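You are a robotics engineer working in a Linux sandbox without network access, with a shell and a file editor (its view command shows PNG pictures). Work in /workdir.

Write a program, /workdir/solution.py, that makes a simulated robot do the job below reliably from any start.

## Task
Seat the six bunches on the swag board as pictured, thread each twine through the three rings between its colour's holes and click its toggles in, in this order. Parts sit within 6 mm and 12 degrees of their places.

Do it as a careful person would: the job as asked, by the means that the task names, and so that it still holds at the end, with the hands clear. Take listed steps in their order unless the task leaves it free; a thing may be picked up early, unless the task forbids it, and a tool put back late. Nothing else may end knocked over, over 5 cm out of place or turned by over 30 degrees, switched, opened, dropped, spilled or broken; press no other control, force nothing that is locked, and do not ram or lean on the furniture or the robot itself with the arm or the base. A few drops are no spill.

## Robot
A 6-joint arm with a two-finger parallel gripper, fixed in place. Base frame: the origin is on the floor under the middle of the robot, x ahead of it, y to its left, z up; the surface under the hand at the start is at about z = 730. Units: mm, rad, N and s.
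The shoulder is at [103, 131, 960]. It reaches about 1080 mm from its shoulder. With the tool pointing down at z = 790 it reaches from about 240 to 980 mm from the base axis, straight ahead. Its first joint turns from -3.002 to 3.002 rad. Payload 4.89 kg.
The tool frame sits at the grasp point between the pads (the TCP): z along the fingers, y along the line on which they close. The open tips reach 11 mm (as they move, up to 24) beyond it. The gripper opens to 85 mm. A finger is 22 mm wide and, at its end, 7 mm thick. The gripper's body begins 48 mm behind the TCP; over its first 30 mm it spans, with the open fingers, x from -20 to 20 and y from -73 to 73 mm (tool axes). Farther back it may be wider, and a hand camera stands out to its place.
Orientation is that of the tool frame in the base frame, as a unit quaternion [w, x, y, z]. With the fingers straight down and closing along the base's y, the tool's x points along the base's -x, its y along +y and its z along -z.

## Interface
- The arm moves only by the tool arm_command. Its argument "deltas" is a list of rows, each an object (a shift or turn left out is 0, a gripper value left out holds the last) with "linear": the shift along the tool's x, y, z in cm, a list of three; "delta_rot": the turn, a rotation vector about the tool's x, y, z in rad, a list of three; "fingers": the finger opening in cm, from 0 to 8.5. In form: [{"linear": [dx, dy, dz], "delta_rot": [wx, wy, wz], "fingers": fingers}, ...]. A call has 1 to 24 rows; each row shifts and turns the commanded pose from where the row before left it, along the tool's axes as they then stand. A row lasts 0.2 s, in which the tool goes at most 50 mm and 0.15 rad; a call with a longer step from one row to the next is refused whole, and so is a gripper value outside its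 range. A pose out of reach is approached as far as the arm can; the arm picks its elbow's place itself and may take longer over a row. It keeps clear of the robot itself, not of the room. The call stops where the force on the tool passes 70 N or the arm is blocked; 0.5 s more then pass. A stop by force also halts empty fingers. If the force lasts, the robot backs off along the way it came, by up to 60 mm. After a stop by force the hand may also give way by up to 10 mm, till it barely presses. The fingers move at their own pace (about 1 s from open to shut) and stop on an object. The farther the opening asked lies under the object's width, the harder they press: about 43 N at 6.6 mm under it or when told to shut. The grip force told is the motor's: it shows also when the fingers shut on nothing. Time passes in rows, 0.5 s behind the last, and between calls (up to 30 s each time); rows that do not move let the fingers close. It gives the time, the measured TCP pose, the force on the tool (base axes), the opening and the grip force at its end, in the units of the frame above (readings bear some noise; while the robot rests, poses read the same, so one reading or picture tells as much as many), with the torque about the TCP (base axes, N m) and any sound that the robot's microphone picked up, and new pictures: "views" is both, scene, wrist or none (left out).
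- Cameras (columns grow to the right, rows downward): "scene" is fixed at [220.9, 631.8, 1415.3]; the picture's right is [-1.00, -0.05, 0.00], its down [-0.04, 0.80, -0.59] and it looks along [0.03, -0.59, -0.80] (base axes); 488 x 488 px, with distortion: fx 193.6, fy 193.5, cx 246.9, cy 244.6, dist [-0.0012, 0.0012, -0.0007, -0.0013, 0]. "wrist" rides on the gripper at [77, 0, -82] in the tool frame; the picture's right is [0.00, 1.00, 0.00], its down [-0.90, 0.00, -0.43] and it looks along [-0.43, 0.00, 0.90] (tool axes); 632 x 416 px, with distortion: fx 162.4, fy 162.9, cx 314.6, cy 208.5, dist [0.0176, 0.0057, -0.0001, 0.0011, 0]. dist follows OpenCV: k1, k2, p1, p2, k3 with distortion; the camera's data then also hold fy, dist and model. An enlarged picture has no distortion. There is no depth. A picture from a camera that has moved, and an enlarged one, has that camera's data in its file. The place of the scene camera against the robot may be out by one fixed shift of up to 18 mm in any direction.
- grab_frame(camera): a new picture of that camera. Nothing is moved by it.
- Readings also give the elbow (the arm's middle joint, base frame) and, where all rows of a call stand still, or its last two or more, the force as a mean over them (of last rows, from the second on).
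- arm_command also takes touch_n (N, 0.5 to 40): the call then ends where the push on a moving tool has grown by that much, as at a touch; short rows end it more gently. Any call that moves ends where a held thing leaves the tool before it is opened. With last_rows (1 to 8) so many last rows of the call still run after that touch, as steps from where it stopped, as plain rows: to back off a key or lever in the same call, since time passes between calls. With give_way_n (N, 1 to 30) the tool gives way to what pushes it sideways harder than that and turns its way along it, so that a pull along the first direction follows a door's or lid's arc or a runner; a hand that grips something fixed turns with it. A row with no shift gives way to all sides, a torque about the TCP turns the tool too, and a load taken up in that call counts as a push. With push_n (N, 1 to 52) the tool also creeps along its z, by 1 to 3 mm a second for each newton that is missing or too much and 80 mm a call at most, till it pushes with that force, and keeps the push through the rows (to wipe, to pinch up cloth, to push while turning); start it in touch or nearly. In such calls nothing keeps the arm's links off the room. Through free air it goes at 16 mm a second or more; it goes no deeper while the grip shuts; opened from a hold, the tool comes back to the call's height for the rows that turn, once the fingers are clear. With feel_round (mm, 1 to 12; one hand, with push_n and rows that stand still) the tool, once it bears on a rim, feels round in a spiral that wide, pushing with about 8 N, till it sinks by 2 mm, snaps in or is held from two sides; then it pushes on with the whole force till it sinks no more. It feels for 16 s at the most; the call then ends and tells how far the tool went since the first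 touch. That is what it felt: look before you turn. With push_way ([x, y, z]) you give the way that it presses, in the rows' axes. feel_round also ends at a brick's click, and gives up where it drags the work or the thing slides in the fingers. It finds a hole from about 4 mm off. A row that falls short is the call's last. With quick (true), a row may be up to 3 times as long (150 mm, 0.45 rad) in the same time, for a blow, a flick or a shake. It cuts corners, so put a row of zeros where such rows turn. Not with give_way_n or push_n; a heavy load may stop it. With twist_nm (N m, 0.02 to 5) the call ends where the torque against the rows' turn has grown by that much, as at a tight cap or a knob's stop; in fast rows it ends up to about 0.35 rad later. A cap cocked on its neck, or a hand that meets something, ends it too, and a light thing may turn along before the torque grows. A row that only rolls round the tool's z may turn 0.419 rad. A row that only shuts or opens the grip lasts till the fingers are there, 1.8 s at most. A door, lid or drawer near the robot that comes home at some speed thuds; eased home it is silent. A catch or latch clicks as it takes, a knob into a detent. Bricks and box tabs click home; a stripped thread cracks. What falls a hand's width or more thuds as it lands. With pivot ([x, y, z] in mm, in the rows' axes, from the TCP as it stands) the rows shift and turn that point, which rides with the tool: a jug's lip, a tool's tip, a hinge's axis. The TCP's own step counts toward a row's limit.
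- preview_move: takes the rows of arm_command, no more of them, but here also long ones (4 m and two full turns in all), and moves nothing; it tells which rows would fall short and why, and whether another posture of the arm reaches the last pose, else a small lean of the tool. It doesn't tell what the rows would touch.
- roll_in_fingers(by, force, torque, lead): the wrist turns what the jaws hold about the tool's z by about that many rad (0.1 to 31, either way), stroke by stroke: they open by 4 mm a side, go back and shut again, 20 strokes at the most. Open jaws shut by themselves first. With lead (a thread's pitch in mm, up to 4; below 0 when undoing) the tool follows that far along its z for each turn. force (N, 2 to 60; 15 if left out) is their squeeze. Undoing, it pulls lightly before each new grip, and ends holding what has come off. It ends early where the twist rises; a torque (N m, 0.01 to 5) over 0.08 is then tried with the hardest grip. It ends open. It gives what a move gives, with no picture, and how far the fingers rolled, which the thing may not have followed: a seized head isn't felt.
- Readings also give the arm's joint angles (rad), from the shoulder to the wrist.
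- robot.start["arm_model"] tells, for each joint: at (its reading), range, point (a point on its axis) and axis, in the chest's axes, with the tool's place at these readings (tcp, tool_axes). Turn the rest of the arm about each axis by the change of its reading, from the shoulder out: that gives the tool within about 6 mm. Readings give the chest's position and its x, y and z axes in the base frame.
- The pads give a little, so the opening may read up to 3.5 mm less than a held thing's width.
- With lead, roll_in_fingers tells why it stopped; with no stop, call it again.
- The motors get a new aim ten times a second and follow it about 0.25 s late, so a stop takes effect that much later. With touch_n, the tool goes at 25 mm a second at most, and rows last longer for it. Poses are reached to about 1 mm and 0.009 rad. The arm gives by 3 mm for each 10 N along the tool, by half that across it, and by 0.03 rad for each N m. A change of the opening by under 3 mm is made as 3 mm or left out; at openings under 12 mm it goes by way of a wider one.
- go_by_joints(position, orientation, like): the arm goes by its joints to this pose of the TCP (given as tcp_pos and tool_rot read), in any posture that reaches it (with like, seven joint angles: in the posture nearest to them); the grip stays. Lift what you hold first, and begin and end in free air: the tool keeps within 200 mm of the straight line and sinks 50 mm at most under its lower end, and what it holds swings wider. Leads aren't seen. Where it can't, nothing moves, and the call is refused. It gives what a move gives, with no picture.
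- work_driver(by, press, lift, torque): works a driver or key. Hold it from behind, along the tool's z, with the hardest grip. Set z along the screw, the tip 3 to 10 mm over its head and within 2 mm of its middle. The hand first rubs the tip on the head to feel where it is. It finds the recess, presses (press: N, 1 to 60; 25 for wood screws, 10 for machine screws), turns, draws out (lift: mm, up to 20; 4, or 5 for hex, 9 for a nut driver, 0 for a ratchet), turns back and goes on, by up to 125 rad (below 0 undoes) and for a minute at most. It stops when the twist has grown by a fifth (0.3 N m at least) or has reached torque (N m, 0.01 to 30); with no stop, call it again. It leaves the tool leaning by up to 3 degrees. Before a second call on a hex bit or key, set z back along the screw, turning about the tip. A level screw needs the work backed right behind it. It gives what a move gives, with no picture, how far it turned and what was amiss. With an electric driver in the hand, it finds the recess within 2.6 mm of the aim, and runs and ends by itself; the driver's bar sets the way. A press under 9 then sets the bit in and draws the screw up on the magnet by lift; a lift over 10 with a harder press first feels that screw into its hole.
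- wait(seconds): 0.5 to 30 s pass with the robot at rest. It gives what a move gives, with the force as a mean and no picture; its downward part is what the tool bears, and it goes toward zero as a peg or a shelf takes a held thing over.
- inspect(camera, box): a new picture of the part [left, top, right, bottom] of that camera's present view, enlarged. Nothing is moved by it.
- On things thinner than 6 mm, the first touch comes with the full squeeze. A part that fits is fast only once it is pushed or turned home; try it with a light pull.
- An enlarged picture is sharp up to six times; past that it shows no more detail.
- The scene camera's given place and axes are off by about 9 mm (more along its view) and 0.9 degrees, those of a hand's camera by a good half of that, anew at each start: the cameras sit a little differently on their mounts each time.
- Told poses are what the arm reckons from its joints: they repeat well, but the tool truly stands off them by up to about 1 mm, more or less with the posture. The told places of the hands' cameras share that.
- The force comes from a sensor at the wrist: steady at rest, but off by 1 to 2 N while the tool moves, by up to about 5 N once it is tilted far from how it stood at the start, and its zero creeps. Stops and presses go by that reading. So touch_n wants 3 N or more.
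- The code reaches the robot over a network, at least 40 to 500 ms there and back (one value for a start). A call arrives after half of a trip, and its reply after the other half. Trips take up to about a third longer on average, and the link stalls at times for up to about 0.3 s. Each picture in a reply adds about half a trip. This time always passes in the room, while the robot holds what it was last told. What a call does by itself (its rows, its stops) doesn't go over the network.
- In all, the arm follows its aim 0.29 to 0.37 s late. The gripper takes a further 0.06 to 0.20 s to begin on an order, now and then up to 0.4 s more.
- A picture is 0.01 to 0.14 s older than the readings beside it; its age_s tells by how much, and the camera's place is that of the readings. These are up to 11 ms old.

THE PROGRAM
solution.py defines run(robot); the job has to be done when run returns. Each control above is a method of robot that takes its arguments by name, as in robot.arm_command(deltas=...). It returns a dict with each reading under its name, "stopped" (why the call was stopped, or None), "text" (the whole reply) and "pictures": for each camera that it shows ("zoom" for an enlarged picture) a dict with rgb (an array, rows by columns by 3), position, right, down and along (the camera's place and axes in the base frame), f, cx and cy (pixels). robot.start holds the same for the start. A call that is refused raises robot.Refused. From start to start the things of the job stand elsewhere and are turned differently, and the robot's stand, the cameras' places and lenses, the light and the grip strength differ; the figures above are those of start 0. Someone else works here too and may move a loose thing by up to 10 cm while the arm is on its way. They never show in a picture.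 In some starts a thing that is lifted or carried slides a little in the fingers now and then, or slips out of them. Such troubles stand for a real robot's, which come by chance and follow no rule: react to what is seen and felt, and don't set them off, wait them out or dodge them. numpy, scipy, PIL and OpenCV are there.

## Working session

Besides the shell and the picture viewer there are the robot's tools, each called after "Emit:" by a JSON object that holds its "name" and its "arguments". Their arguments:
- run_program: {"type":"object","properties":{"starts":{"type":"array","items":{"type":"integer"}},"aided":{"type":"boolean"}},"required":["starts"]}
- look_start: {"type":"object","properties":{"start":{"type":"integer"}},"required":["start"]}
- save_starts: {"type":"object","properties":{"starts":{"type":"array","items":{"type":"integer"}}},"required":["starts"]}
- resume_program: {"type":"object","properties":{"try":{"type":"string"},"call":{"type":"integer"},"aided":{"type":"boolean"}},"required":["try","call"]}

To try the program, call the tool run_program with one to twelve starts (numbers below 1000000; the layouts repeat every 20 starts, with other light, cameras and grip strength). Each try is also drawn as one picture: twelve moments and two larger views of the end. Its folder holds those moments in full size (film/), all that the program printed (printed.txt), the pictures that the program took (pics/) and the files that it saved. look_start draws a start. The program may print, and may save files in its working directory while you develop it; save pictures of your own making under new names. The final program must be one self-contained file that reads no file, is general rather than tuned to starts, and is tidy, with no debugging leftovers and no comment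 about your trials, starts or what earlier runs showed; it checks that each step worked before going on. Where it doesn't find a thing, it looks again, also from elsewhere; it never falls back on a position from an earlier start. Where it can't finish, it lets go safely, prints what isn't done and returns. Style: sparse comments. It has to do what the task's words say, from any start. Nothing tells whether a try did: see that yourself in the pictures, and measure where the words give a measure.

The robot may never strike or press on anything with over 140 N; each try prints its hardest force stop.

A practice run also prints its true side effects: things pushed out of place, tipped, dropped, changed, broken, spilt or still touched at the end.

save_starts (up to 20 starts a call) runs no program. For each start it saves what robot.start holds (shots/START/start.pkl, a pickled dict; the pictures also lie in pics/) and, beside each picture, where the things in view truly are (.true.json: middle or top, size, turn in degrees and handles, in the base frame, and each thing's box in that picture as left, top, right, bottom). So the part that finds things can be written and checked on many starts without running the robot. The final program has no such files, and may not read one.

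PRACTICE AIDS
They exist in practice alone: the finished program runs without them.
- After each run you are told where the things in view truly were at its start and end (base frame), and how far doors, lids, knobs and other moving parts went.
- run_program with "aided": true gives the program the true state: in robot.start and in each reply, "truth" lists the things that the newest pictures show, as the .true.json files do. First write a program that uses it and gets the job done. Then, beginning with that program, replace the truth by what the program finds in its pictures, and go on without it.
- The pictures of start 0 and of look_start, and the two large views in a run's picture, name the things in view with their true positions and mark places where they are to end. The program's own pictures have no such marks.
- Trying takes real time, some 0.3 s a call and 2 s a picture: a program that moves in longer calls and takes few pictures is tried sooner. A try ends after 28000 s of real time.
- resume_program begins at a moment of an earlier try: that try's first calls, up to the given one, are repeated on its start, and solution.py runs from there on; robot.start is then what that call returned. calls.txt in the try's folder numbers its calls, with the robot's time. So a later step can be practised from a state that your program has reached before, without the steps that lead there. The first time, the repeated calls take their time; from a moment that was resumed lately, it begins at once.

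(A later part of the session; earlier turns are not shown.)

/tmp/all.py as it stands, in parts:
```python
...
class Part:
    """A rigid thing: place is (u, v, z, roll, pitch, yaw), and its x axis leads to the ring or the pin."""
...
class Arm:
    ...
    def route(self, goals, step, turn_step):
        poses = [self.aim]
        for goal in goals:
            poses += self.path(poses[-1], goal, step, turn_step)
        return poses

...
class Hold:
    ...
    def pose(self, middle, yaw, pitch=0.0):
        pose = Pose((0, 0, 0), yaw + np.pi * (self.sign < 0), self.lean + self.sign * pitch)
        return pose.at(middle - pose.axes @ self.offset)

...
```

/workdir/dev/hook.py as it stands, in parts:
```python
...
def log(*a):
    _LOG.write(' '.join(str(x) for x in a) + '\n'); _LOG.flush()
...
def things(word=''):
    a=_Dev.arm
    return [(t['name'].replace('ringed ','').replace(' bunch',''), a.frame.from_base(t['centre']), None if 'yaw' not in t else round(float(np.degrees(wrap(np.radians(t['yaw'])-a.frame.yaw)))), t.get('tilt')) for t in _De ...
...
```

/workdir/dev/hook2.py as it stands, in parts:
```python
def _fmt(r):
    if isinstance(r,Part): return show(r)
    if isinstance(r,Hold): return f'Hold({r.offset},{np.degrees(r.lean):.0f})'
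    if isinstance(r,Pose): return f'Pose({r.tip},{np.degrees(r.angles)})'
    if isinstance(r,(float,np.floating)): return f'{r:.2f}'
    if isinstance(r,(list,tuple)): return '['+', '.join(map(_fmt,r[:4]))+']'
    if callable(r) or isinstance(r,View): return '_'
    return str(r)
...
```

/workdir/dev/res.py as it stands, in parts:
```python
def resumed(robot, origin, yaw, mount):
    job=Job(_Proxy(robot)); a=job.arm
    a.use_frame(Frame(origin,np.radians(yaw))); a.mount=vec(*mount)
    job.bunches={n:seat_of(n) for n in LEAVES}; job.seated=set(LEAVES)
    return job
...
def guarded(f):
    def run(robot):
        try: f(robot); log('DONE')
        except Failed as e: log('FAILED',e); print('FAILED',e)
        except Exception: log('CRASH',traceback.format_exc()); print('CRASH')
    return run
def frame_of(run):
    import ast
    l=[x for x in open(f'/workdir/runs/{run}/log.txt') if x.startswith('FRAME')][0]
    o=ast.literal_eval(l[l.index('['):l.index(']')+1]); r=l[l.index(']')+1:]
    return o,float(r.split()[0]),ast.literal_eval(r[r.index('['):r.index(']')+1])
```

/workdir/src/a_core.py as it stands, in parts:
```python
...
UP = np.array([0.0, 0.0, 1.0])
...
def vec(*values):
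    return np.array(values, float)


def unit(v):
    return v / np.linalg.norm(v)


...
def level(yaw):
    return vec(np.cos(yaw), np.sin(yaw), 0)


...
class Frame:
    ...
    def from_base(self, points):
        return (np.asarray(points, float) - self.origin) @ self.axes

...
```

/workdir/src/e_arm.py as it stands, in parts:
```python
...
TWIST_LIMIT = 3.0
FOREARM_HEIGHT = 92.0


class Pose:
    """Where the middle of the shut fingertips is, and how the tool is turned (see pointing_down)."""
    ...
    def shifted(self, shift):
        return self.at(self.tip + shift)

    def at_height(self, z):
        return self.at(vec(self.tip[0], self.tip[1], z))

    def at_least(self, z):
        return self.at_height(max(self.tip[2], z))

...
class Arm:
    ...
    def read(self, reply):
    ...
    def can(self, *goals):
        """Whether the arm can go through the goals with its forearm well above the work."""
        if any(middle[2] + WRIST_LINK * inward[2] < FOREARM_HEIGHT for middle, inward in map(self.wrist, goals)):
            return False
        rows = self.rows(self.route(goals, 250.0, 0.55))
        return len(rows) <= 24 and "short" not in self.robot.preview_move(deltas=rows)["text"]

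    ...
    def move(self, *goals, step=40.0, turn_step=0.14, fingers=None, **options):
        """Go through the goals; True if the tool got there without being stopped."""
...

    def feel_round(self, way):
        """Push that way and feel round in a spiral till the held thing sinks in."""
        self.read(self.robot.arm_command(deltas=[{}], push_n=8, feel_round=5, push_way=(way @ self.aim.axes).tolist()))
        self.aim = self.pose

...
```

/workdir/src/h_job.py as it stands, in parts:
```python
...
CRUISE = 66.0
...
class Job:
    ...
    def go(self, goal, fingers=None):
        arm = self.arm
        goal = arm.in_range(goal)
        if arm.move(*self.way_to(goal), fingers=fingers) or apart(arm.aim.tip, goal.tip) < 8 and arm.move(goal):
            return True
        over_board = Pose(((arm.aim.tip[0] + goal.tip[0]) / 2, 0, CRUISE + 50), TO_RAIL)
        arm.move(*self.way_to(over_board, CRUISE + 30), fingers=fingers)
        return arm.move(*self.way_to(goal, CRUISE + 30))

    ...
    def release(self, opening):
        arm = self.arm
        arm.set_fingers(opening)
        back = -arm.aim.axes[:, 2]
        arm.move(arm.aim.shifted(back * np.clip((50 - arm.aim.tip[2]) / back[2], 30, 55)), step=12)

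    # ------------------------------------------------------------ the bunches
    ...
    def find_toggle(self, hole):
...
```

Emit:
{"name": "resume_program", "arguments": {"try": "058_start207", "call": 288, "aided": true}}

```text
start 207: the program ran to its end; ended at 417 s after 20 calls; force stops 0; side effects: none; picture: runs/059_start207/film.png
truly, at the start (base frame, mm): ringed willow bunch middle [504.0, -472.0, 759.0], turned 45.0 degrees; ringed bud bunch middle [653.0, -323.0, 759.0], turned 45.0 degrees; ringed berry bunch middle [356.0, -620.0, 759.0], turned 45.0 degrees; ringed fern bunch middle [727.0, -249.0, 759.0], turned 45.0 degrees; ringed heather bunch middle [430.0, -546.0, 759.0], turned 45.0 degrees; ringed eucalyptus bunch middle [578.0, -398.0, 759.0], turned 45.0 degrees; red twine middle [216.0, -626.0, 743.0]; red toggle middle [329.0, -708.0, 747.0], turned 45.0 degrees; blue twine middle [732.0, -109.0, 743.0]; blue toggle middle [845.0, -192.0, 747.0], turned 45.0 degrees; blue toggle middle [814.0, -223.0, 747.0], turned 45.0 degrees; swag board middle [474.0, -368.0, 743.0], turned 45.0 degrees
truly, at the end (base frame, mm): ringed willow bunch middle [226.0, -509.0, 759.0], turned 44.0 degrees; ringed bud bunch middle [290.0, -445.0, 759.0], turned 45.0 degrees; ringed berry bunch middle [354.0, -381.0, 759.0], turned 45.0 degrees; ringed fern bunch middle [488.0, -247.0, 759.0], turned 45.0 degrees; ringed heather bunch middle [551.0, -184.0, 759.0], turned 45.0 degrees; ringed eucalyptus bunch middle [614.0, -120.0, 759.0], turned 45.0 degrees; red twine middle [239.0, -503.0, 747.0]; red toggle middle [325.0, -288.0, 763.0], turned -176.0 degrees; blue twine middle [732.0, -109.0, 743.0]; swag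 board middle [474.0, -368.0, 743.0], turned 45.0 degrees
```

```bash
cd /workdir && cat runs/059_start207/log.txt | cut -c1-400; ls runs/059_start207/pics
```

```text
pose Pose([-36.6 177.1  20.1],[ 55.8 -27.7  -0.1]) shoulder [ -32.6  550.5 -741.6] t: 410.0
tcp_pos: [319.2, -255.8, 782.9]
tool_rot: [0.185, 0.619, 0.748, -0.152]
force: [1.2, 0.4, -0.8]
mean force: [1.04, 0.6, -0.72]
torque: [-0.11, 0.13, -0.05]
opening: 12.0
grasp_force: 0.1
joint angles: [-1.049, 0.445, 0.0, 2.768, 3.674, 1.724, 0.298]
elbow: [157.0, -154.8, 1344.1]
chest position: [0.1, -0.0, 960.1]
chest axes: [[1.0, 0.0, 0.0], [0.0, 1.0, 0.0], [0.0, 0.0, 1.0]]
PREVIEW back would fall short: row 1 (row 1: the arm would meet the robot's body; short by 24.0 mm and 0.0 rad; no clear posture reaches the last pose from here; it does with the tool turned by [-0.035, 0.227, -0.122] rad about the base axes)
PREVIEW up every row is in reach
PREVIEW up20 every row is in reach
PREVIEW up60 every row is in reach
#5 fingers 12 12.0 0.0 F [ 1.  -0.4 -0.8]
#6 move [-27.8 190.1  50. ] [ 56. -28.  -0.] err [ -6.3  -9.6 -21.2] F [ 1.3 -0.8 -1.5] o 12.0 STOP None 412.5
t: 412.5
tcp_pos: [318.6, -251.6, 791.6]
tool_rot: [0.185, 0.619, 0.748, -0.153]
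force: [1.5, 0.4, -1.5]
torque: [-0.15, 0.15, -0.09]
opening: 12.0
grasp_force: 0.0
joint angles: [-1.044, 0.389, 0.0, 2.777, 3.627, 1.726, 0.304]
elbow: [147.2, -136.2, 1353.2]
out of reach, approached as far as the arm can: row 2 (row 2: the arm would meet the robot's body; short by 11.0 mm and 0.0 rad)
joints allow a turn about the tool's z of: [2.618, -3.316]
chest position: [0.1, -0.0, 960.1]
chest axes: [[1.0, 0.0, 0.0], [0.0, 1.0, 0.0], [0.0, 0.0, 1.0]]
PREVIEW up every row is in reach
PREVIEW up30 would fall short: row 1 (row 1: the arm would meet the robot's body; short by 22.0 mm and 0.0 rad; another posture of the arm reaches the last pose)
PREVIEW down every row is in reach
PREVIEW fwd every row is in reach
PREVIEW fwdup every row is in reach
PREVIEW u every row is in reach
PREVIEW -u would fall short: row 1 (row 1: the arm would meet the robot's body; short by 10.0 mm and 0.0 rad; no clear posture reaches the last pose from here; it does with the tool turned by [-0.035, 0.227, -0.122] rad about the base axes)
PREVIEW untilt every row is in reach
#15 move [-34.1 180.5  38.8] [ 56. -28.  -0.] err [-0.2 -0.  -3.1] F [ 1.7 -0.4 -2. ] o 12.0  414.2
t: 414.2
tcp_pos: [318.5, -251.8, 798.5]
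tool_rot: [0.184, 0.62, 0.748, -0.153]
force: [1.5, 0.9, -2.0]
torque: [-0.26, 0.14, -0.1]
opening: 12.0
grasp_force: 0.1
joint angles: [-1.044, 0.342, 0.0, 2.775, 3.58, 1.726, 0.304]
elbow: [137.9, -120.1, 1360.0]
joints allow a turn about the tool's z of: [0.0, -3.316]
chest position: [0.1, -0.0, 960.1]
chest axes: [[1.0, 0.0, 0.0], [0.0, 1.0, 0.0], [0.0, 0.0, 1.0]]
#16 move [-34.2 170.5  47.2] [ 56. -28.   0.] err [-0.2  0.4 -1.3] F [ 1.3  0.4 -1.6] o 12.0  415.3
t: 415.3
tcp_pos: [325.2, -258.6, 808.8]
tool_rot: [0.184, 0.62, 0.748, -0.153]
force: [0.7, 1.2, -1.6]
torque: [-0.27, 0.04, -0.05]
opening: 12.0
grasp_force: 0.1
joint angles: [-1.033, 0.281, 0.0, 2.747, 3.487, 1.73, 0.312]
elbow: [126.0, -98.3, 1367.9]
joints allow a turn about the tool's z of: [2.618, -3.316]
chest position: [0.1, -0.0, 960.1]
chest axes: [[1.0, 0.0, 0.0], [0.0, 1.0, 0.0], [0.0, 0.0, 1.0]]
#17 move [-34.3 170.7  46.6] [56.  0.  0.] err [ 0.6  0.4 -0.8] F [ 0.2 -0.6 -0.6] o 12.0  417.0
t: 417.0
tcp_pos: [327.5, -268.9, 811.4]
tool_rot: [0.003, 0.637, 0.771, 0.0]
force: [0.6, -0.3, -0.6]
torque: [0.05, 0.1, -0.01]
opening: 12.0
grasp_force: 0.1
joint angles: [-1.15, 0.099, 0.0, 2.473, 2.576, 1.567, 0.232]
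elbow: [84.0, -35.9, 1383.2]
joints allow a turn about the tool's z of: [2.793, -3.142]
chest position: [0.1, -0.0, 960.1]
chest axes: [[1.0, 0.0, 0.0], [0.0, 1.0, 0.0], [0.0, 0.0, 1.0]]
DONE
331_wrist.json
331_wrist.png
350_scene.json
350_scene.png
```

```bash
cd /workdir && python3 - <<'EOF'
p='src/h_job.py'; s=open(p).read()
s=s.replace('''            return True
        over_board = Pose(''','''            return True
        arm.ease_off(CRUISE)
        over_board = Pose(''')
s=s.replace('''        arm.move(arm.aim.shifted(back * np.clip((50 - arm.aim.tip[2]) / back[2], 30, 55)), step=12)
''','''        clear = arm.aim.shifted(back * np.clip((50 - arm.aim.tip[2]) / back[2], 30, 55))
        arm.move(clear if arm.can(clear) else arm.aim.at_height(clear.tip[2]), step=12)
''')
open(p,'w').write(s)
p='src/e_arm.py'; s=open(p).read()
s=s.replace('''    def feel_round(self, way):''','''    def ease_off(self, height):
        """Right the tool while rising and heading for the middle of the reach, where every move is open again."""
        out = (self.aim.tip - self.frame.from_base(self.shoulder)) * vec(1, 1, 0)
        shift = 25 * unit(out) * np.sign(MID_REACH - np.linalg.norm(out))
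        self.move(Pose(self.aim.at_least(height).tip + shift, self.aim.angles[0]), step=15)

    def feel_round(self, way):''')
s=s.replace('''FOREARM_HEIGHT = 92.0
''','''FOREARM_HEIGHT = 92.0
MID_REACH = 600.0
''')
open(p,'w').write(s)
EOF
cat > dev/e15.py <<'EOF'
def _go(robot):
    job=resumed(robot,*frame_of('058_start207')); a=job.arm
    job.go(Pose((-43,81,77),1.0),fingers=26)
    job.toggles={1:Part((-50,156,22.5,0,0,1.0))}
    job.toggles[0]=Part((-345,-140,6.5,0,0,0))
    t=job.find_toggle(1)
    log('END',things())
run=guarded(_go)
EOF
dev/mk e15; grep -n -E '#(65[5-9]|66[0-5])\b' runs/058_start214/log.txt | cut -c1-220 | head -40
```

```text
750:#659 move [-354.5   16.5   19.6] [-82.  52.   0.] err [-0.5 -0.4  0.5] F [-1.   0.1 -0.8] o 14.8  1070.0
751:#660 move [-354.5   16.5   10.6] [-82.  52.   0.] err [-0.3 -0.4  0.4] F [-0.9 -0.1 -1. ] o 14.8  1071.6
752:#661 fingers 19.3 19.5 0.0 F [-0.6 -0.  -1. ]
753:#662 move [-360.7   59.3   44.5] [-82.  52.  -0.] err [ 0.7 -2.7 -3.4] F [-1.  -0.1 -1.6] o 19.5 STOP None 1075.1
754:#663 move [-410.8   70.3   66. ] [-82.   0.   0.] err [ 50.7 -13.9 -22.6] F [-0.6 -0.2 -1.8] o 25.5 STOP None 1076.5
755:#664 move [-385.4    0.   116. ] [90.  0.  0.] err [ 25.4  56.4 -72.6] F [-0.7 -0.3 -1.8] o 25.5 STOP None 1077.7
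756:#665 move [-410.8   70.3   66. ] [-82.   0.   0.] err [ 50.7 -13.9 -22.6] F [-0.8 -0.1 -1.7] o 25.5 STOP None 1078.9
```

Emit:
{"name": "resume_program", "arguments": {"try": "058_start207", "call": 292, "aided": true}}

```text
start 207: the program ran to its end; ended at 424 s after 10 calls; force stops 0; side effects: none; picture: runs/060_start207/film.png
truly, at the start (base frame, mm): ringed willow bunch middle [504.0, -472.0, 759.0], turned 45.0 degrees; ringed bud bunch middle [653.0, -323.0, 759.0], turned 45.0 degrees; ringed berry bunch middle [356.0, -620.0, 759.0], turned 45.0 degrees; ringed fern bunch middle [727.0, -249.0, 759.0], turned 45.0 degrees; ringed heather bunch middle [430.0, -546.0, 759.0], turned 45.0 degrees; ringed eucalyptus bunch middle [578.0, -398.0, 759.0], turned 45.0 degrees; red twine middle [216.0, -626.0, 743.0]; red toggle middle [329.0, -708.0, 747.0], turned 45.0 degrees; blue twine middle [732.0, -109.0, 743.0]; blue toggle middle [845.0, -192.0, 747.0], turned 45.0 degrees; blue toggle middle [814.0, -223.0, 747.0], turned 45.0 degrees; swag board middle [474.0, -368.0, 743.0], turned 45.0 degrees
truly, at the end (base frame, mm): ringed willow bunch middle [226.0, -509.0, 759.0], turned 44.0 degrees; ringed bud bunch middle [290.0, -445.0, 759.0], turned 45.0 degrees; ringed berry bunch middle [354.0, -381.0, 759.0], turned 45.0 degrees; ringed fern bunch middle [488.0, -247.0, 759.0], turned 45.0 degrees; ringed heather bunch middle [551.0, -184.0, 759.0], turned 45.0 degrees; ringed eucalyptus bunch middle [614.0, -120.0, 759.0], turned 45.0 degrees; red twine middle [239.0, -503.0, 747.0]; red toggle middle [325.0, -288.0, 763.0], turned -176.0 degrees; blue twine middle [732.0, -109.0, 743.0]; swag board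 middle [474.0, -368.0, 743.0], turned 45.0 degrees
```

```bash
cd /workdir && cat runs/060_start207/log.txt | cut -c1-200; cat > dev/e16.py <<'EOF'
def _go(robot):
    job=resumed(robot,*frame_of('058_start214')); a=job.arm
    log('pose',_fmt(a.pose))
    if a.pose.tip[2]<20: job.release(19)
    job.toggles={0:Part((-355,20,6.5,0,0,-1.43)),1:Part((-50,156,22.5,0,0,1.0))}
    t=job.find_toggle(0)
    log('END',things())
run=guarded(_go)
EOF
dev/mk e16
```

```text
#1 move [-43.  81.  77.] [57.  0.  0.] err [  8.8  99.8 -41.8] F [ 1.3 -0.2 -1. ] o 26.0 STOP None 415.4
#2 move [-34.3 155.8  66. ] [56.  0.  0.] err [-0.1 -0.1  0.2] F [ 0.4 -0.4 -1. ] o 26.0  417.1
#3 move [-38.7   0.  116. ] [90.  0.  0.] err [ 0.   0.6 -0.2] F [ 0.7 -0.6 -0.4] o 26.0  419.2
#4 move [-43.  81.  77.] [57.  0.  0.] err [ 0.2 -0.5  0.3] F [ 0.4 -0.4 -0.6] o 26.0  421.3
#5 move [-40.9  81.4  75.3] [57.  0.  0.] err [-0.8 -0.3 -0.1] F [ 0.7 -0.6  0. ] o 26.0  422.4
#6 look v001 _go/find_toggle/g/measure_toggle/look_at
#7 move [-123.4  134.    75.3] [57.  0.  0.] err [-0.1  0.1  0.3] F [ 0.7 -1.3 -0.9] o 26.0  424.1
#8 look v002 _go/find_toggle/g/measure_toggle/look_at
<< #8 measure_toggle = [-51.5 156.8  22.5] r0 p0.0 y49.6 s0.99 | red toggle err [0.5 0.7 1.1] 139 90
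END [('willow', array([-275.3,   73.3,   17.4]), -1, 0), ('bud', array([-184.8,   73.3,   17.4]), 0, 0), ('berry', array([-94.3,  73.3,  17.4]), 0, 0), ('fern', array([95.2, 73.2, 17.4]), 0, 0), ('hea
DONE
```

Emit:
{"name": "resume_program", "arguments": {"try": "058_start214", "call": 665, "aided": true}}

```text
start 214: the program ran to its end; ended at 1091 s after 12 calls; force stops 0; side effects: none; picture: runs/061_start214/film.png
truly, at the start (base frame, mm): ringed willow bunch middle [469.0, -508.0, 759.0], turned 45.0 degrees; ringed bud bunch middle [617.0, -359.0, 759.0], turned 45.0 degrees; ringed berry bunch middle [320.0, -656.0, 759.0], turned 45.0 degrees; ringed fern bunch middle [691.0, -285.0, 759.0], turned 45.0 degrees; ringed heather bunch middle [394.0, -582.0, 759.0], turned 45.0 degrees; ringed eucalyptus bunch middle [543.0, -433.0, 759.0], turned 45.0 degrees; red twine middle [180.0, -661.0, 743.0]; red toggle middle [263.0, -775.0, 747.0], turned 45.0 degrees; red toggle middle [294.0, -744.0, 747.0], turned 45.0 degrees; blue twine middle [696.0, -145.0, 743.0]; blue toggle middle [810.0, -227.0, 747.0], turned 45.0 degrees; blue toggle middle [779.0, -258.0, 747.0], turned 45.0 degrees; swag board middle [438.0, -403.0, 743.0], turned 45.0 degrees
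truly, at the end (base frame, mm): ringed willow bunch middle [190.0, -544.0, 759.0], turned 45.0 degrees; ringed bud bunch middle [254.0, -481.0, 759.0], turned 45.0 degrees; ringed berry bunch middle [317.0, -417.0, 759.0], turned 45.0 degrees; ringed fern bunch middle [452.0, -283.0, 759.0], turned 45.0 degrees; ringed heather bunch middle [515.0, -220.0, 759.0], turned 45.0 degrees; ringed eucalyptus bunch middle [579.0, -156.0, 759.0], turned 45.0 degrees; red twine middle [183.0, -514.0, 746.0]; red toggle middle [177.0, -644.0, 747.0], turned 53.0 degrees; red toggle middle [286.0, -325.0, 763.0], turned 2.0 degrees; blue twine middle [577.0, -180.0, 749.0]; blue toggle middle [809.0, -226.0, 747.0], turned 50.0 degrees; blue toggle middle [359.0, -255.0, 763.0], turned -97.0 degrees; swag board middle [438.0, -403.0, 743.0], turned 45.0 degrees
```

Emit:
{"name": "resume_program", "arguments": {"try": "058_start214", "call": 661, "aided": true}}

```text
start 214: the program ran to its end; ended at 1084 s after 9 calls; force stops 0; side effects: none; picture: runs/062_start214/film.png
truly, at the start (base frame, mm): ringed willow bunch middle [469.0, -508.0, 759.0], turned 45.0 degrees; ringed bud bunch middle [617.0, -359.0, 759.0], turned 45.0 degrees; ringed berry bunch middle [320.0, -656.0, 759.0], turned 45.0 degrees; ringed fern bunch middle [691.0, -285.0, 759.0], turned 45.0 degrees; ringed heather bunch middle [394.0, -582.0, 759.0], turned 45.0 degrees; ringed eucalyptus bunch middle [543.0, -433.0, 759.0], turned 45.0 degrees; red twine middle [180.0, -661.0, 743.0]; red toggle middle [263.0, -775.0, 747.0], turned 45.0 degrees; red toggle middle [294.0, -744.0, 747.0], turned 45.0 degrees; blue twine middle [696.0, -145.0, 743.0]; blue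 toggle middle [810.0, -227.0, 747.0], turned 45.0 degrees; blue toggle middle [779.0, -258.0, 747.0], turned 45.0 degrees; swag board middle [438.0, -403.0, 743.0], turned 45.0 degrees
truly, at the end (base frame, mm): ringed willow bunch middle [190.0, -544.0, 759.0], turned 45.0 degrees; ringed bud bunch middle [254.0, -481.0, 759.0], turned 45.0 degrees; ringed berry bunch middle [317.0, -417.0, 759.0], turned 45.0 degrees; ringed fern bunch middle [452.0, -283.0, 759.0], turned 45.0 degrees; ringed heather bunch middle [515.0, -220.0, 759.0], turned 45.0 degrees; ringed eucalyptus bunch middle [579.0, -156.0, 759.0], turned 45.0 degrees; red twine middle [183.0, -514.0, 746.0]; red toggle middle [177.0, -644.0, 747.0], turned 53.0 degrees; red toggle middle [286.0, -325.0, 763.0], turned 2.0 degrees; blue twine middle [577.0, -180.0, 749.0]; blue toggle middle [809.0, -226.0, 747.0], turned 50.0 degrees; blue toggle middle [359.0, -255.0, 763.0], turned -97.0 degrees; swag board middle [438.0, -403.0, 743.0], turned 45.0 degrees
```

```bash
cd /workdir && cat runs/061_start214/log.txt | cut -c1-200; echo; cat runs/062_start214/log.txt | cut -c1-200; echo 11 > dev/seed; dev/mk inj2
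```

```text
pose Pose([-360.    56.5   43.4],[-82.   52.4  -0.1])
#1 move [-410.6   70.5   66. ] [-82.   0.   0.] err [ 50.6 -14.1 -22.6] F [-0.7 -0.1 -1.7] o 25.5 STOP None 1081.9
#2 move [-344.8   76.3   66. ] [-82.   0.   0.] err [-15.2 -19.9 -22.6] F [-0.7 -0.1 -1.8] o 25.5 STOP None 1083.1
#3 move [-385.3    0.   116. ] [90.  0.  0.] err [ 25.3  56.5 -72.6] F [-0.7 -0.1 -1.8] o 25.5 STOP None 1084.3
#4 move [-410.6   70.5   66. ] [-82.   0.   0.] err [ 50.6 -14.1 -22.6] F [-0.7 -0.  -1.9] o 25.5 STOP None 1085.5
#5 look v001 _go/find_toggle/g/measure_toggle/look_at
#6 move [-316.3   82.4   66. ] [-82.   0.   0.] err [-43.7 -25.9 -22.6] F [-0.6 -0.1 -2. ] o 25.5 STOP None 1087.1
#7 move [-344.8   76.3   66. ] [-82.   0.   0.] err [-15.2 -19.9 -22.6] F [-0.6 -0.2 -1.8] o 25.5 STOP None 1088.4
#8 move [-338.2    0.   116. ] [90.  0.  0.] err [-21.8  56.5 -72.6] F [-0.7 -0.3 -1.8] o 25.5 STOP None 1089.6
#9 move [-316.3   82.4   66. ] [-82.   0.   0.] err [-43.7 -25.9 -22.6] F [-0.9 -0.2 -1.8] o 25.5 STOP None 1090.8
#10 look v002 _go/find_toggle/g/measure_toggle/look_at
<< #10 measure_toggle = [-355.8   19.4    6.5] r0 p0.0 y-82.1 s0.99 | red toggle err [-1.3  1.5  1.4] 8 90
END [('willow', array([-274.1,   75.1,   17.1]), 0, 0), ('bud', array([-184.3,   74.4,   17.1]), 0, 0), ('berry', array([-94.5,  75.2,  17.1]), 0, 0), ('fern', array([95.7, 74.7, 17.1]), 0, 0), ('heat
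DONE

pose Pose([-354.8   16.3   11. ],[-82.1  52.2  -0.1])
#1 fingers 19 19.5 0.0 F [-0.7 -0.  -1.1]
CANNOT Pose([-360.7   59.4   44.6],[-82.1  52.2  -0.1])
#3 move [-354.8   16.3   44.6] [-82.  52.  -0.] err [-0.   0.1 -0.6] F [-0.9  0.1 -1.8] o 19.5  1078.3
#4 move [-410.6   70.5   66. ] [-82.   0.   0.] err [ 0.4 -0.1 -0. ] F [-0.1 -0.1  0.3] o 25.5  1081.3
#5 look v001 _go/find_toggle/g/measure_toggle/look_at
#6 move [-316.3   83.    66. ] [-82.   0.   0.] err [0.1 0.5 0.1] F [-1.1  0.4  0. ] o 25.5  1083.6
#7 look v002 _go/find_toggle/g/measure_toggle/look_at
<< #7 measure_toggle = [-355.9   19.3    6.5] r0 p0.0 y-82.0 s0.99 | red toggle err [-1.3  1.3  1.4] 8 90
END [('willow', array([-274.1,   75.1,   17.1]), 0, 0), ('bud', array([-184.3,   74.4,   17.1]), 0, 0), ('berry', array([-94.5,  75.2,  17.1]), 0, 0), ('fern', array([95.7, 74.7, 17.1]), 0, 0), ('heat
DONE
```

```bash
cd /workdir && cat > dev/e16.py <<'EOF'
def _go(robot):
    job=resumed(robot,*frame_of('058_start214')); a=job.arm
    log('pose',_fmt(a.pose),'shoulder',a.frame.from_base(a.shoulder), a.reply['text'])
    log(a.robot.start['arm_model'])
    def pv(name,*goals):
        rows=a.rows(a.route(goals,250.0,0.55)); log('PREVIEW',name,a.robot.preview_move(deltas=rows)['text'])
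    for n,d in (('up',UP*10),('up30',UP*30),('down',-UP*5),('fwd',vec(0,-10,0)),('back',vec(0,10,0)),('fwdup',vec(0,-10,10)),('u',vec(10,0,5)),('-u',vec(-10,0,5))):
        pv(n,a.aim.shifted(d))
    pv('untilt',Pose(a.aim.tip,a.aim.angles[0]))
    pv('untilt a bit',Pose(a.aim.tip,a.aim.angles[0],a.aim.angles[1]-0.1))
    pv('untilt up',Pose(a.aim.tip+22*UP,a.aim.angles[0]))
    a.move(a.aim.shifted(10*UP)); log(a.reply['text'])
    a.robot.grab_frame(camera='scene')
run=guarded(_go)
EOF
dev/mk e16
```

```text
(no output)
```

Emit:
{"name": "resume_program", "arguments": {"try": "058_start214", "call": 665, "aided": true}}

```text
start 214: the program ran to its end; ended at 1086 s after 15 calls; force stops 0; side effects: none; picture: runs/063_start214/film.png
truly, at the start (base frame, mm): ringed willow bunch middle [469.0, -508.0, 759.0], turned 45.0 degrees; ringed bud bunch middle [617.0, -359.0, 759.0], turned 45.0 degrees; ringed berry bunch middle [320.0, -656.0, 759.0], turned 45.0 degrees; ringed fern bunch middle [691.0, -285.0, 759.0], turned 45.0 degrees; ringed heather bunch middle [394.0, -582.0, 759.0], turned 45.0 degrees; ringed eucalyptus bunch middle [543.0, -433.0, 759.0], turned 45.0 degrees; red twine middle [180.0, -661.0, 743.0]; red toggle middle [263.0, -775.0, 747.0], turned 45.0 degrees; red toggle middle [294.0, -744.0, 747.0], turned 45.0 degrees; blue twine middle [696.0, -145.0, 743.0]; blue toggle middle [810.0, -227.0, 747.0], turned 45.0 degrees; blue toggle middle [779.0, -258.0, 747.0], turned 45.0 degrees; swag board middle [438.0, -403.0, 743.0], turned 45.0 degrees
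truly, at the end (base frame, mm): ringed willow bunch middle [190.0, -544.0, 759.0], turned 45.0 degrees; ringed bud bunch middle [254.0, -481.0, 759.0], turned 45.0 degrees; ringed berry bunch middle [317.0, -417.0, 759.0], turned 45.0 degrees; ringed fern bunch middle [452.0, -283.0, 759.0], turned 45.0 degrees; ringed heather bunch middle [515.0, -220.0, 759.0], turned 45.0 degrees; ringed eucalyptus bunch middle [579.0, -156.0, 759.0], turned 45.0 degrees; red twine middle [183.0, -514.0, 746.0]; red toggle middle [177.0, -644.0, 747.0], turned 53.0 degrees; red toggle middle [286.0, -325.0, 763.0], turned 2.0 degrees; blue twine middle [577.0, -180.0, 749.0]; blue toggle middle [809.0, -226.0, 747.0], turned 50.0 degrees; blue toggle middle [359.0, -255.0, 763.0], turned -97.0 degrees; swag board middle [438.0, -403.0, 743.0], turned 45.0 degrees
```

```bash
cd /workdir && cat runs/063_start214/log.txt | cut -c1-700; ls runs/063_start214/pics
```

```text
pose Pose([-360.    56.5   43.4],[-82.   52.4  -0.1]) shoulder [  18.3  551.9 -741.9] t: 1080.2
tcp_pos: [127.2, -606.4, 799.9]
tool_rot: [0.141, 0.851, -0.285, 0.418]
force: [-0.4, -0.6, -1.8]
mean force: [-0.4, -0.59, -1.8]
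torque: [0.09, -0.14, 0.11]
opening: 25.5
grasp_force: 0.1
joint angles: [-2.016, 0.663, 0.0, 2.164, 3.084, 0.684, 1.895]
elbow: [-46.1, -239.0, 1294.9]
chest position: [0.0, 0.0, 960.0]
chest axes: [[1.0, 0.0, 0.0], [0.0, 1.0, 0.0], [0.0, 0.0, 1.0]]
{'at': [-0.91054, -0.11188, 0.0, 1.89735, 1.78617, 1.57132, -0.91036], 'range': [[-2.96706, 2.96706], [-1.65806, 1.95477], [0.0, 0.0], [0.03491, 2.86234], [-1.15192, 4.76475], [-2.96706, 2.96706], [-3.05433, 3.05433]], 'point': [[60.0, 0.0, 0.0], [169.0, 84.6, 0.0], [169.0, 84.6, 0.0], [36.4, 41.8, 422.3], [271.3, -260.7, 338.9], [371.6, -182.8, 338.9], [433.0, -261.9, 238.9]], 'axis': [[0.0, 0.0, 1.0], [0.7898, 0.6134, 0.0], [0.0, 0.0, 0.0], [0.7898, 0.6134, 0.0], [-0.7898, -0.6134, 0.0], [-0.6134, 0.7898, -0.0008], [0.0001, -0.001, -1.0]], 'slides': [False, False, False, False, False, False, False], 'tcp': [433.0, -262.0, 96.9], 'tool_axes': [[-1.0, 0.0001, -0.0001], [0.0001, 1.0, -0.001],
PREVIEW up would fall short: row 1 (row 1: the arm would meet the robot's body; short by 10.0 mm and 0.0 rad; no clear posture reaches the last pose from here; it does with the tool turned by [-0.157, -0.209, 0.0] rad about the base axes)
PREVIEW up30 would fall short: row 1 (row 1: the arm would meet the robot's body; short by 30.0 mm and 0.0 rad; no clear posture reaches the last pose from here; it does with the tool turned by [-0.157, -0.209, 0.0] rad about the base axes)
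PREVIEW down every row is in reach
PREVIEW fwd every row is in reach
PREVIEW back would fall short: row 1 (row 1: the arm would meet the robot's body; short by 10.0 mm and 0.0 rad; no clear posture reaches the last pose from here; it does with the tool turned by [-0.157, -0.209, 0.0] rad about the base axes)
PREVIEW fwdup every row is in reach
PREVIEW u would fall short: row 1 (row 1: the arm would meet the robot's body; short by 11.0 mm and 0.0 rad; no clear posture reaches the last pose from here; it does with the tool turned by [-0.157, -0.209, 0.0] rad about the base axes)
PREVIEW -u would fall short: row 1 (row 1: the arm would meet the robot's body; short by 11.0 mm and 0.0 rad; no clear posture reaches the last pose from here; it does with the tool turned by [-0.157, -0.209, 0.0] rad about the base axes)
PREVIEW untilt would fall short: row 1 (row 1: the arm would meet the robot's body; short by 11.0 mm and 0.454 rad; another posture of the arm reaches the last pose)
PREVIEW untilt a bit would fall short: row 1 (row 1: the arm would meet the robot's body; short by 2.0 mm and 0.087 rad; another posture of the arm reaches the last pose)
PREVIEW untilt up would fall short: row 1, 2 (row 1: the arm would meet the robot's body; short by 20.0 mm and 0.471 rad; another posture of the arm reaches the last pose)
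#12 move [-360.    56.5   53.4] [-82.  52.  -0.] err [  0.  -0. -10.] F [-0.8 -0.2 -1.9] o 25.5 STOP None 1085.5
t: 1085.5
tcp_pos: [127.2, -606.4, 799.9]
tool_rot: [0.141, 0.851, -0.285, 0.418]
force: [-0.4, -0.7, -1.9]
torque: [0.08, -0.15, 0.11]
opening: 25.5
grasp_force: 0.1
joint angles: [-2.016, 0.663, 0.0, 2.164, 3.084, 0.684, 1.895]
elbow: [-46.1, -239.0, 1294.9]
out of reach, approached as far as the arm can: row 1 (row 1: the arm would meet the robot's body; short by 10.0 mm and 0.0 rad)
joints allow a turn about the tool's z of: [1.047, -4.887]
chest position: [0.0, 0.0, 960.0]
chest axes: [[1.0, 0.0, 0.0], [0.0, 1.0, 0.0], [0.0, 0.0, 1.0]]
DONE
727_wrist.json
727_wrist.png
740_scene.json
740_scene.png
```

```bash
cd /workdir && python3 - <<'EOF'
p='src/e_arm.py'; s=open(p).read()
a=s.index('    def ease_off('); b=s.index('    def feel_round(')
s=s[:a]+'''    def ease_off(self, height):
        """Bring the tool up and upright; where the arm has come too near to itself, by way of a step aside."""
        steps = [length * level(yaw) for length in (25, 60) for yaw in np.radians(np.arange(0, 360, 45))]
        for aside in (np.zeros(3), *steps):
            raised = self.aim.at_least(height).shifted(aside)
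            upright = Pose(raised.tip, raised.angles[0])
            if self.can(raised, upright):
                self.move(raised, upright, step=15)
                return

'''+s[b:]
s=s.replace('MID_REACH = 600.0\n','')
open(p,'w').write(s)
EOF
cat > dev/e16.py <<'EOF'
def _go(robot):
    near=robot.start['tcp_pos'][1]<-500
    job=resumed(robot,*frame_of('058_start214' if near else '058_start207')); a=job.arm
    log('pose',_fmt(a.pose))
    job.toggles={0:Part((-355,20,6.5,0,0,-1.43)),1:Part((-50,156,22.5,0,0,1.0))}
    t=job.find_toggle(0 if near else 1)
    log('END',things())
run=guarded(_go)
EOF
dev/mk e16
```

```text
(no output)
```

Emit:
{"name": "resume_program", "arguments": {"try": "058_start214", "call": 665, "aided": true}}

```text
start 214: the program ran to its end; ended at 1102 s after 16 calls; force stops 0; side effects: none; picture: runs/064_start214/film.png
truly, at the start (base frame, mm): ringed willow bunch middle [469.0, -508.0, 759.0], turned 45.0 degrees; ringed bud bunch middle [617.0, -359.0, 759.0], turned 45.0 degrees; ringed berry bunch middle [320.0, -656.0, 759.0], turned 45.0 degrees; ringed fern bunch middle [691.0, -285.0, 759.0], turned 45.0 degrees; ringed heather bunch middle [394.0, -582.0, 759.0], turned 45.0 degrees; ringed eucalyptus bunch middle [543.0, -433.0, 759.0], turned 45.0 degrees; red twine middle [180.0, -661.0, 743.0]; red toggle middle [263.0, -775.0, 747.0], turned 45.0 degrees; red toggle middle [294.0, -744.0, 747.0], turned 45.0 degrees; blue twine middle [696.0, -145.0, 743.0]; blue toggle middle [810.0, -227.0, 747.0], turned 45.0 degrees; blue toggle middle [779.0, -258.0, 747.0], turned 45.0 degrees; swag board middle [438.0, -403.0, 743.0], turned 45.0 degrees
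truly, at the end (base frame, mm): ringed willow bunch middle [190.0, -544.0, 759.0], turned 45.0 degrees; ringed bud bunch middle [254.0, -481.0, 759.0], turned 45.0 degrees; ringed berry bunch middle [317.0, -417.0, 759.0], turned 45.0 degrees; ringed fern bunch middle [452.0, -283.0, 759.0], turned 45.0 degrees; ringed heather bunch middle [515.0, -220.0, 759.0], turned 45.0 degrees; ringed eucalyptus bunch middle [579.0, -156.0, 759.0], turned 45.0 degrees; red twine middle [183.0, -514.0, 746.0]; red toggle middle [177.0, -644.0, 747.0], turned 53.0 degrees; red toggle middle [286.0, -325.0, 763.0], turned 2.0 degrees; blue twine middle [577.0, -180.0, 749.0]; blue toggle middle [809.0, -226.0, 747.0], turned 50.0 degrees; blue toggle middle [359.0, -255.0, 763.0], turned -97.0 degrees; swag board middle [438.0, -403.0, 743.0], turned 45.0 degrees
```

Emit:
{"name": "resume_program", "arguments": {"try": "058_start207", "call": 292, "aided": true}}

```text
start 207: the program ran to its end; ended at 424 s after 11 calls; force stops 0; side effects: none; picture: runs/065_start207/film.png
truly, at the start (base frame, mm): ringed willow bunch middle [504.0, -472.0, 759.0], turned 45.0 degrees; ringed bud bunch middle [653.0, -323.0, 759.0], turned 45.0 degrees; ringed berry bunch middle [356.0, -620.0, 759.0], turned 45.0 degrees; ringed fern bunch middle [727.0, -249.0, 759.0], turned 45.0 degrees; ringed heather bunch middle [430.0, -546.0, 759.0], turned 45.0 degrees; ringed eucalyptus bunch middle [578.0, -398.0, 759.0], turned 45.0 degrees; red twine middle [216.0, -626.0, 743.0]; red toggle middle [329.0, -708.0, 747.0], turned 45.0 degrees; blue twine middle [732.0, -109.0, 743.0]; blue toggle middle [845.0, -192.0, 747.0], turned 45.0 degrees; blue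 toggle middle [814.0, -223.0, 747.0], turned 45.0 degrees; swag board middle [474.0, -368.0, 743.0], turned 45.0 degrees
truly, at the end (base frame, mm): ringed willow bunch middle [226.0, -509.0, 759.0], turned 44.0 degrees; ringed bud bunch middle [290.0, -445.0, 759.0], turned 45.0 degrees; ringed berry bunch middle [354.0, -381.0, 759.0], turned 45.0 degrees; ringed fern bunch middle [488.0, -247.0, 759.0], turned 45.0 degrees; ringed heather bunch middle [551.0, -184.0, 759.0], turned 45.0 degrees; ringed eucalyptus bunch middle [614.0, -120.0, 759.0], turned 45.0 degrees; red twine middle [239.0, -503.0, 747.0]; red toggle middle [325.0, -288.0, 763.0], turned -176.0 degrees; blue twine middle [732.0, -109.0, 743.0]; swag board middle [474.0, -368.0, 743.0], turned 45.0 degrees
```

```bash
cd /workdir && cat runs/064_start214/log.txt | cut -c1-160; echo; cat runs/065_start207/log.txt | cut -c1-160; echo 11 > dev/seed; dev/mk inj2
```

```text
pose Pose([-360.    56.5   43.4],[-82.   52.4  -0.1])
#1 move [-410.6   70.5   66. ] [-82.   0.   0.] err [ 50.6 -14.1 -22.6] F [-0.6 -0.2 -1.7] o 25.5 STOP None 1081.9
CANNOT Pose([-360.    56.5   66. ],[-82.   0.   0.])
CANNOT Pose([-335.    56.5   66. ],[-82.   0.   0.])
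CANNOT Pose([-342.3   74.1   66. ],[-82.   0.   0.])
CANNOT Pose([-360.    81.5   66. ],[-82.   0.   0.])
CANNOT Pose([-377.7   74.1   66. ],[-82.   0.   0.])
CANNOT Pose([-385.    56.5   66. ],[-82.   0.   0.])
#9 move [-377.7   38.8   66. ] [-82.   0.   0.] err [-0.2 -0.4 -0.3] F [-0.4  0.2  0.2] o 25.5  1087.5
#10 move [-394.2    0.   116. ] [90.  0.  0.] err [-0.2  0.4 -0.9] F [-0.4  0.4  0.4] o 25.5  1093.3
#11 move [-410.6   70.5   66. ] [-82.   0.   0.] err [ 0.  -0.8 -0.9] F [-0.6  0.2  0.3] o 25.5  1099.1
#12 look v001 _go/find_toggle/g/measure_toggle/look_at
#13 move [-316.5   82.9   66. ] [-82.   0.   0.] err [ 0.2 -0.4 -0.1] F [-0.6  0.1  0.2] o 25.5  1101.4
#14 look v002 _go/find_toggle/g/measure_toggle/look_at
<< #14 measure_toggle = [-356.1   19.     6.5] r0 p0.0 y-82.6 s0.99 | red toggle err [-1.6  1.1  1.4] 8 90
END [('willow', array([-274.1,   75.1,   17.1]), 0, 0), ('bud', array([-184.3,   74.4,   17.1]), 0, 0), ('berry', array([-94.5,  75.2,  17.1]), 0, 0), ('fern', 
DONE

pose Pose([-34.2 180.8  35.2],[ 55.8 -27.8  -0. ])
#1 move [-40.9  81.4  75.3] [57.  0.  0.] err [  6.6  99.4 -40.1] F [ 1.3 -0.2 -1. ] o 26.0 STOP None 415.4
CANNOT Pose([-34.2 180.8  66. ],[55.8  0.   0. ])
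#4 move [ -9.2 180.8  66. ] [56.  0.  0.] err [0.5 0.2 0.5] F [ 0.2 -0.2 -0.5] o 26.0  417.9
#5 move [-24.9   0.  116. ] [90.  0.  0.] err [-0.4  0.2  0.6] F [ 0.9  0.1 -0.3] o 26.0  420.0
#6 move [-40.9  81.4  75.3] [57.  0.  0.] err [-0.1 -0.  -0.4] F [ 0.2 -0.8 -0.4] o 26.0  422.1
#7 look v001 _go/find_toggle/g/measure_toggle/look_at
#8 move [-123.7  134.2   75.3] [57.  0.  0.] err [ 0.5  0.1 -0. ] F [ 1.1 -0.4 -0.7] o 26.0  423.8
#9 look v002 _go/find_toggle/g/measure_toggle/look_at
<< #9 measure_toggle = [-51.8 156.9  22.5] r0 p0.0 y49.6 s0.99 | red toggle err [0.1 0.9 1.1] 139 90
END [('willow', array([-275.3,   73.3,   17.4]), -1, 0), ('bud', array([-184.8,   73.3,   17.4]), 0, 0), ('berry', array([-94.3,  73.3,  17.4]), 0, 0), ('fern',
DONE
```

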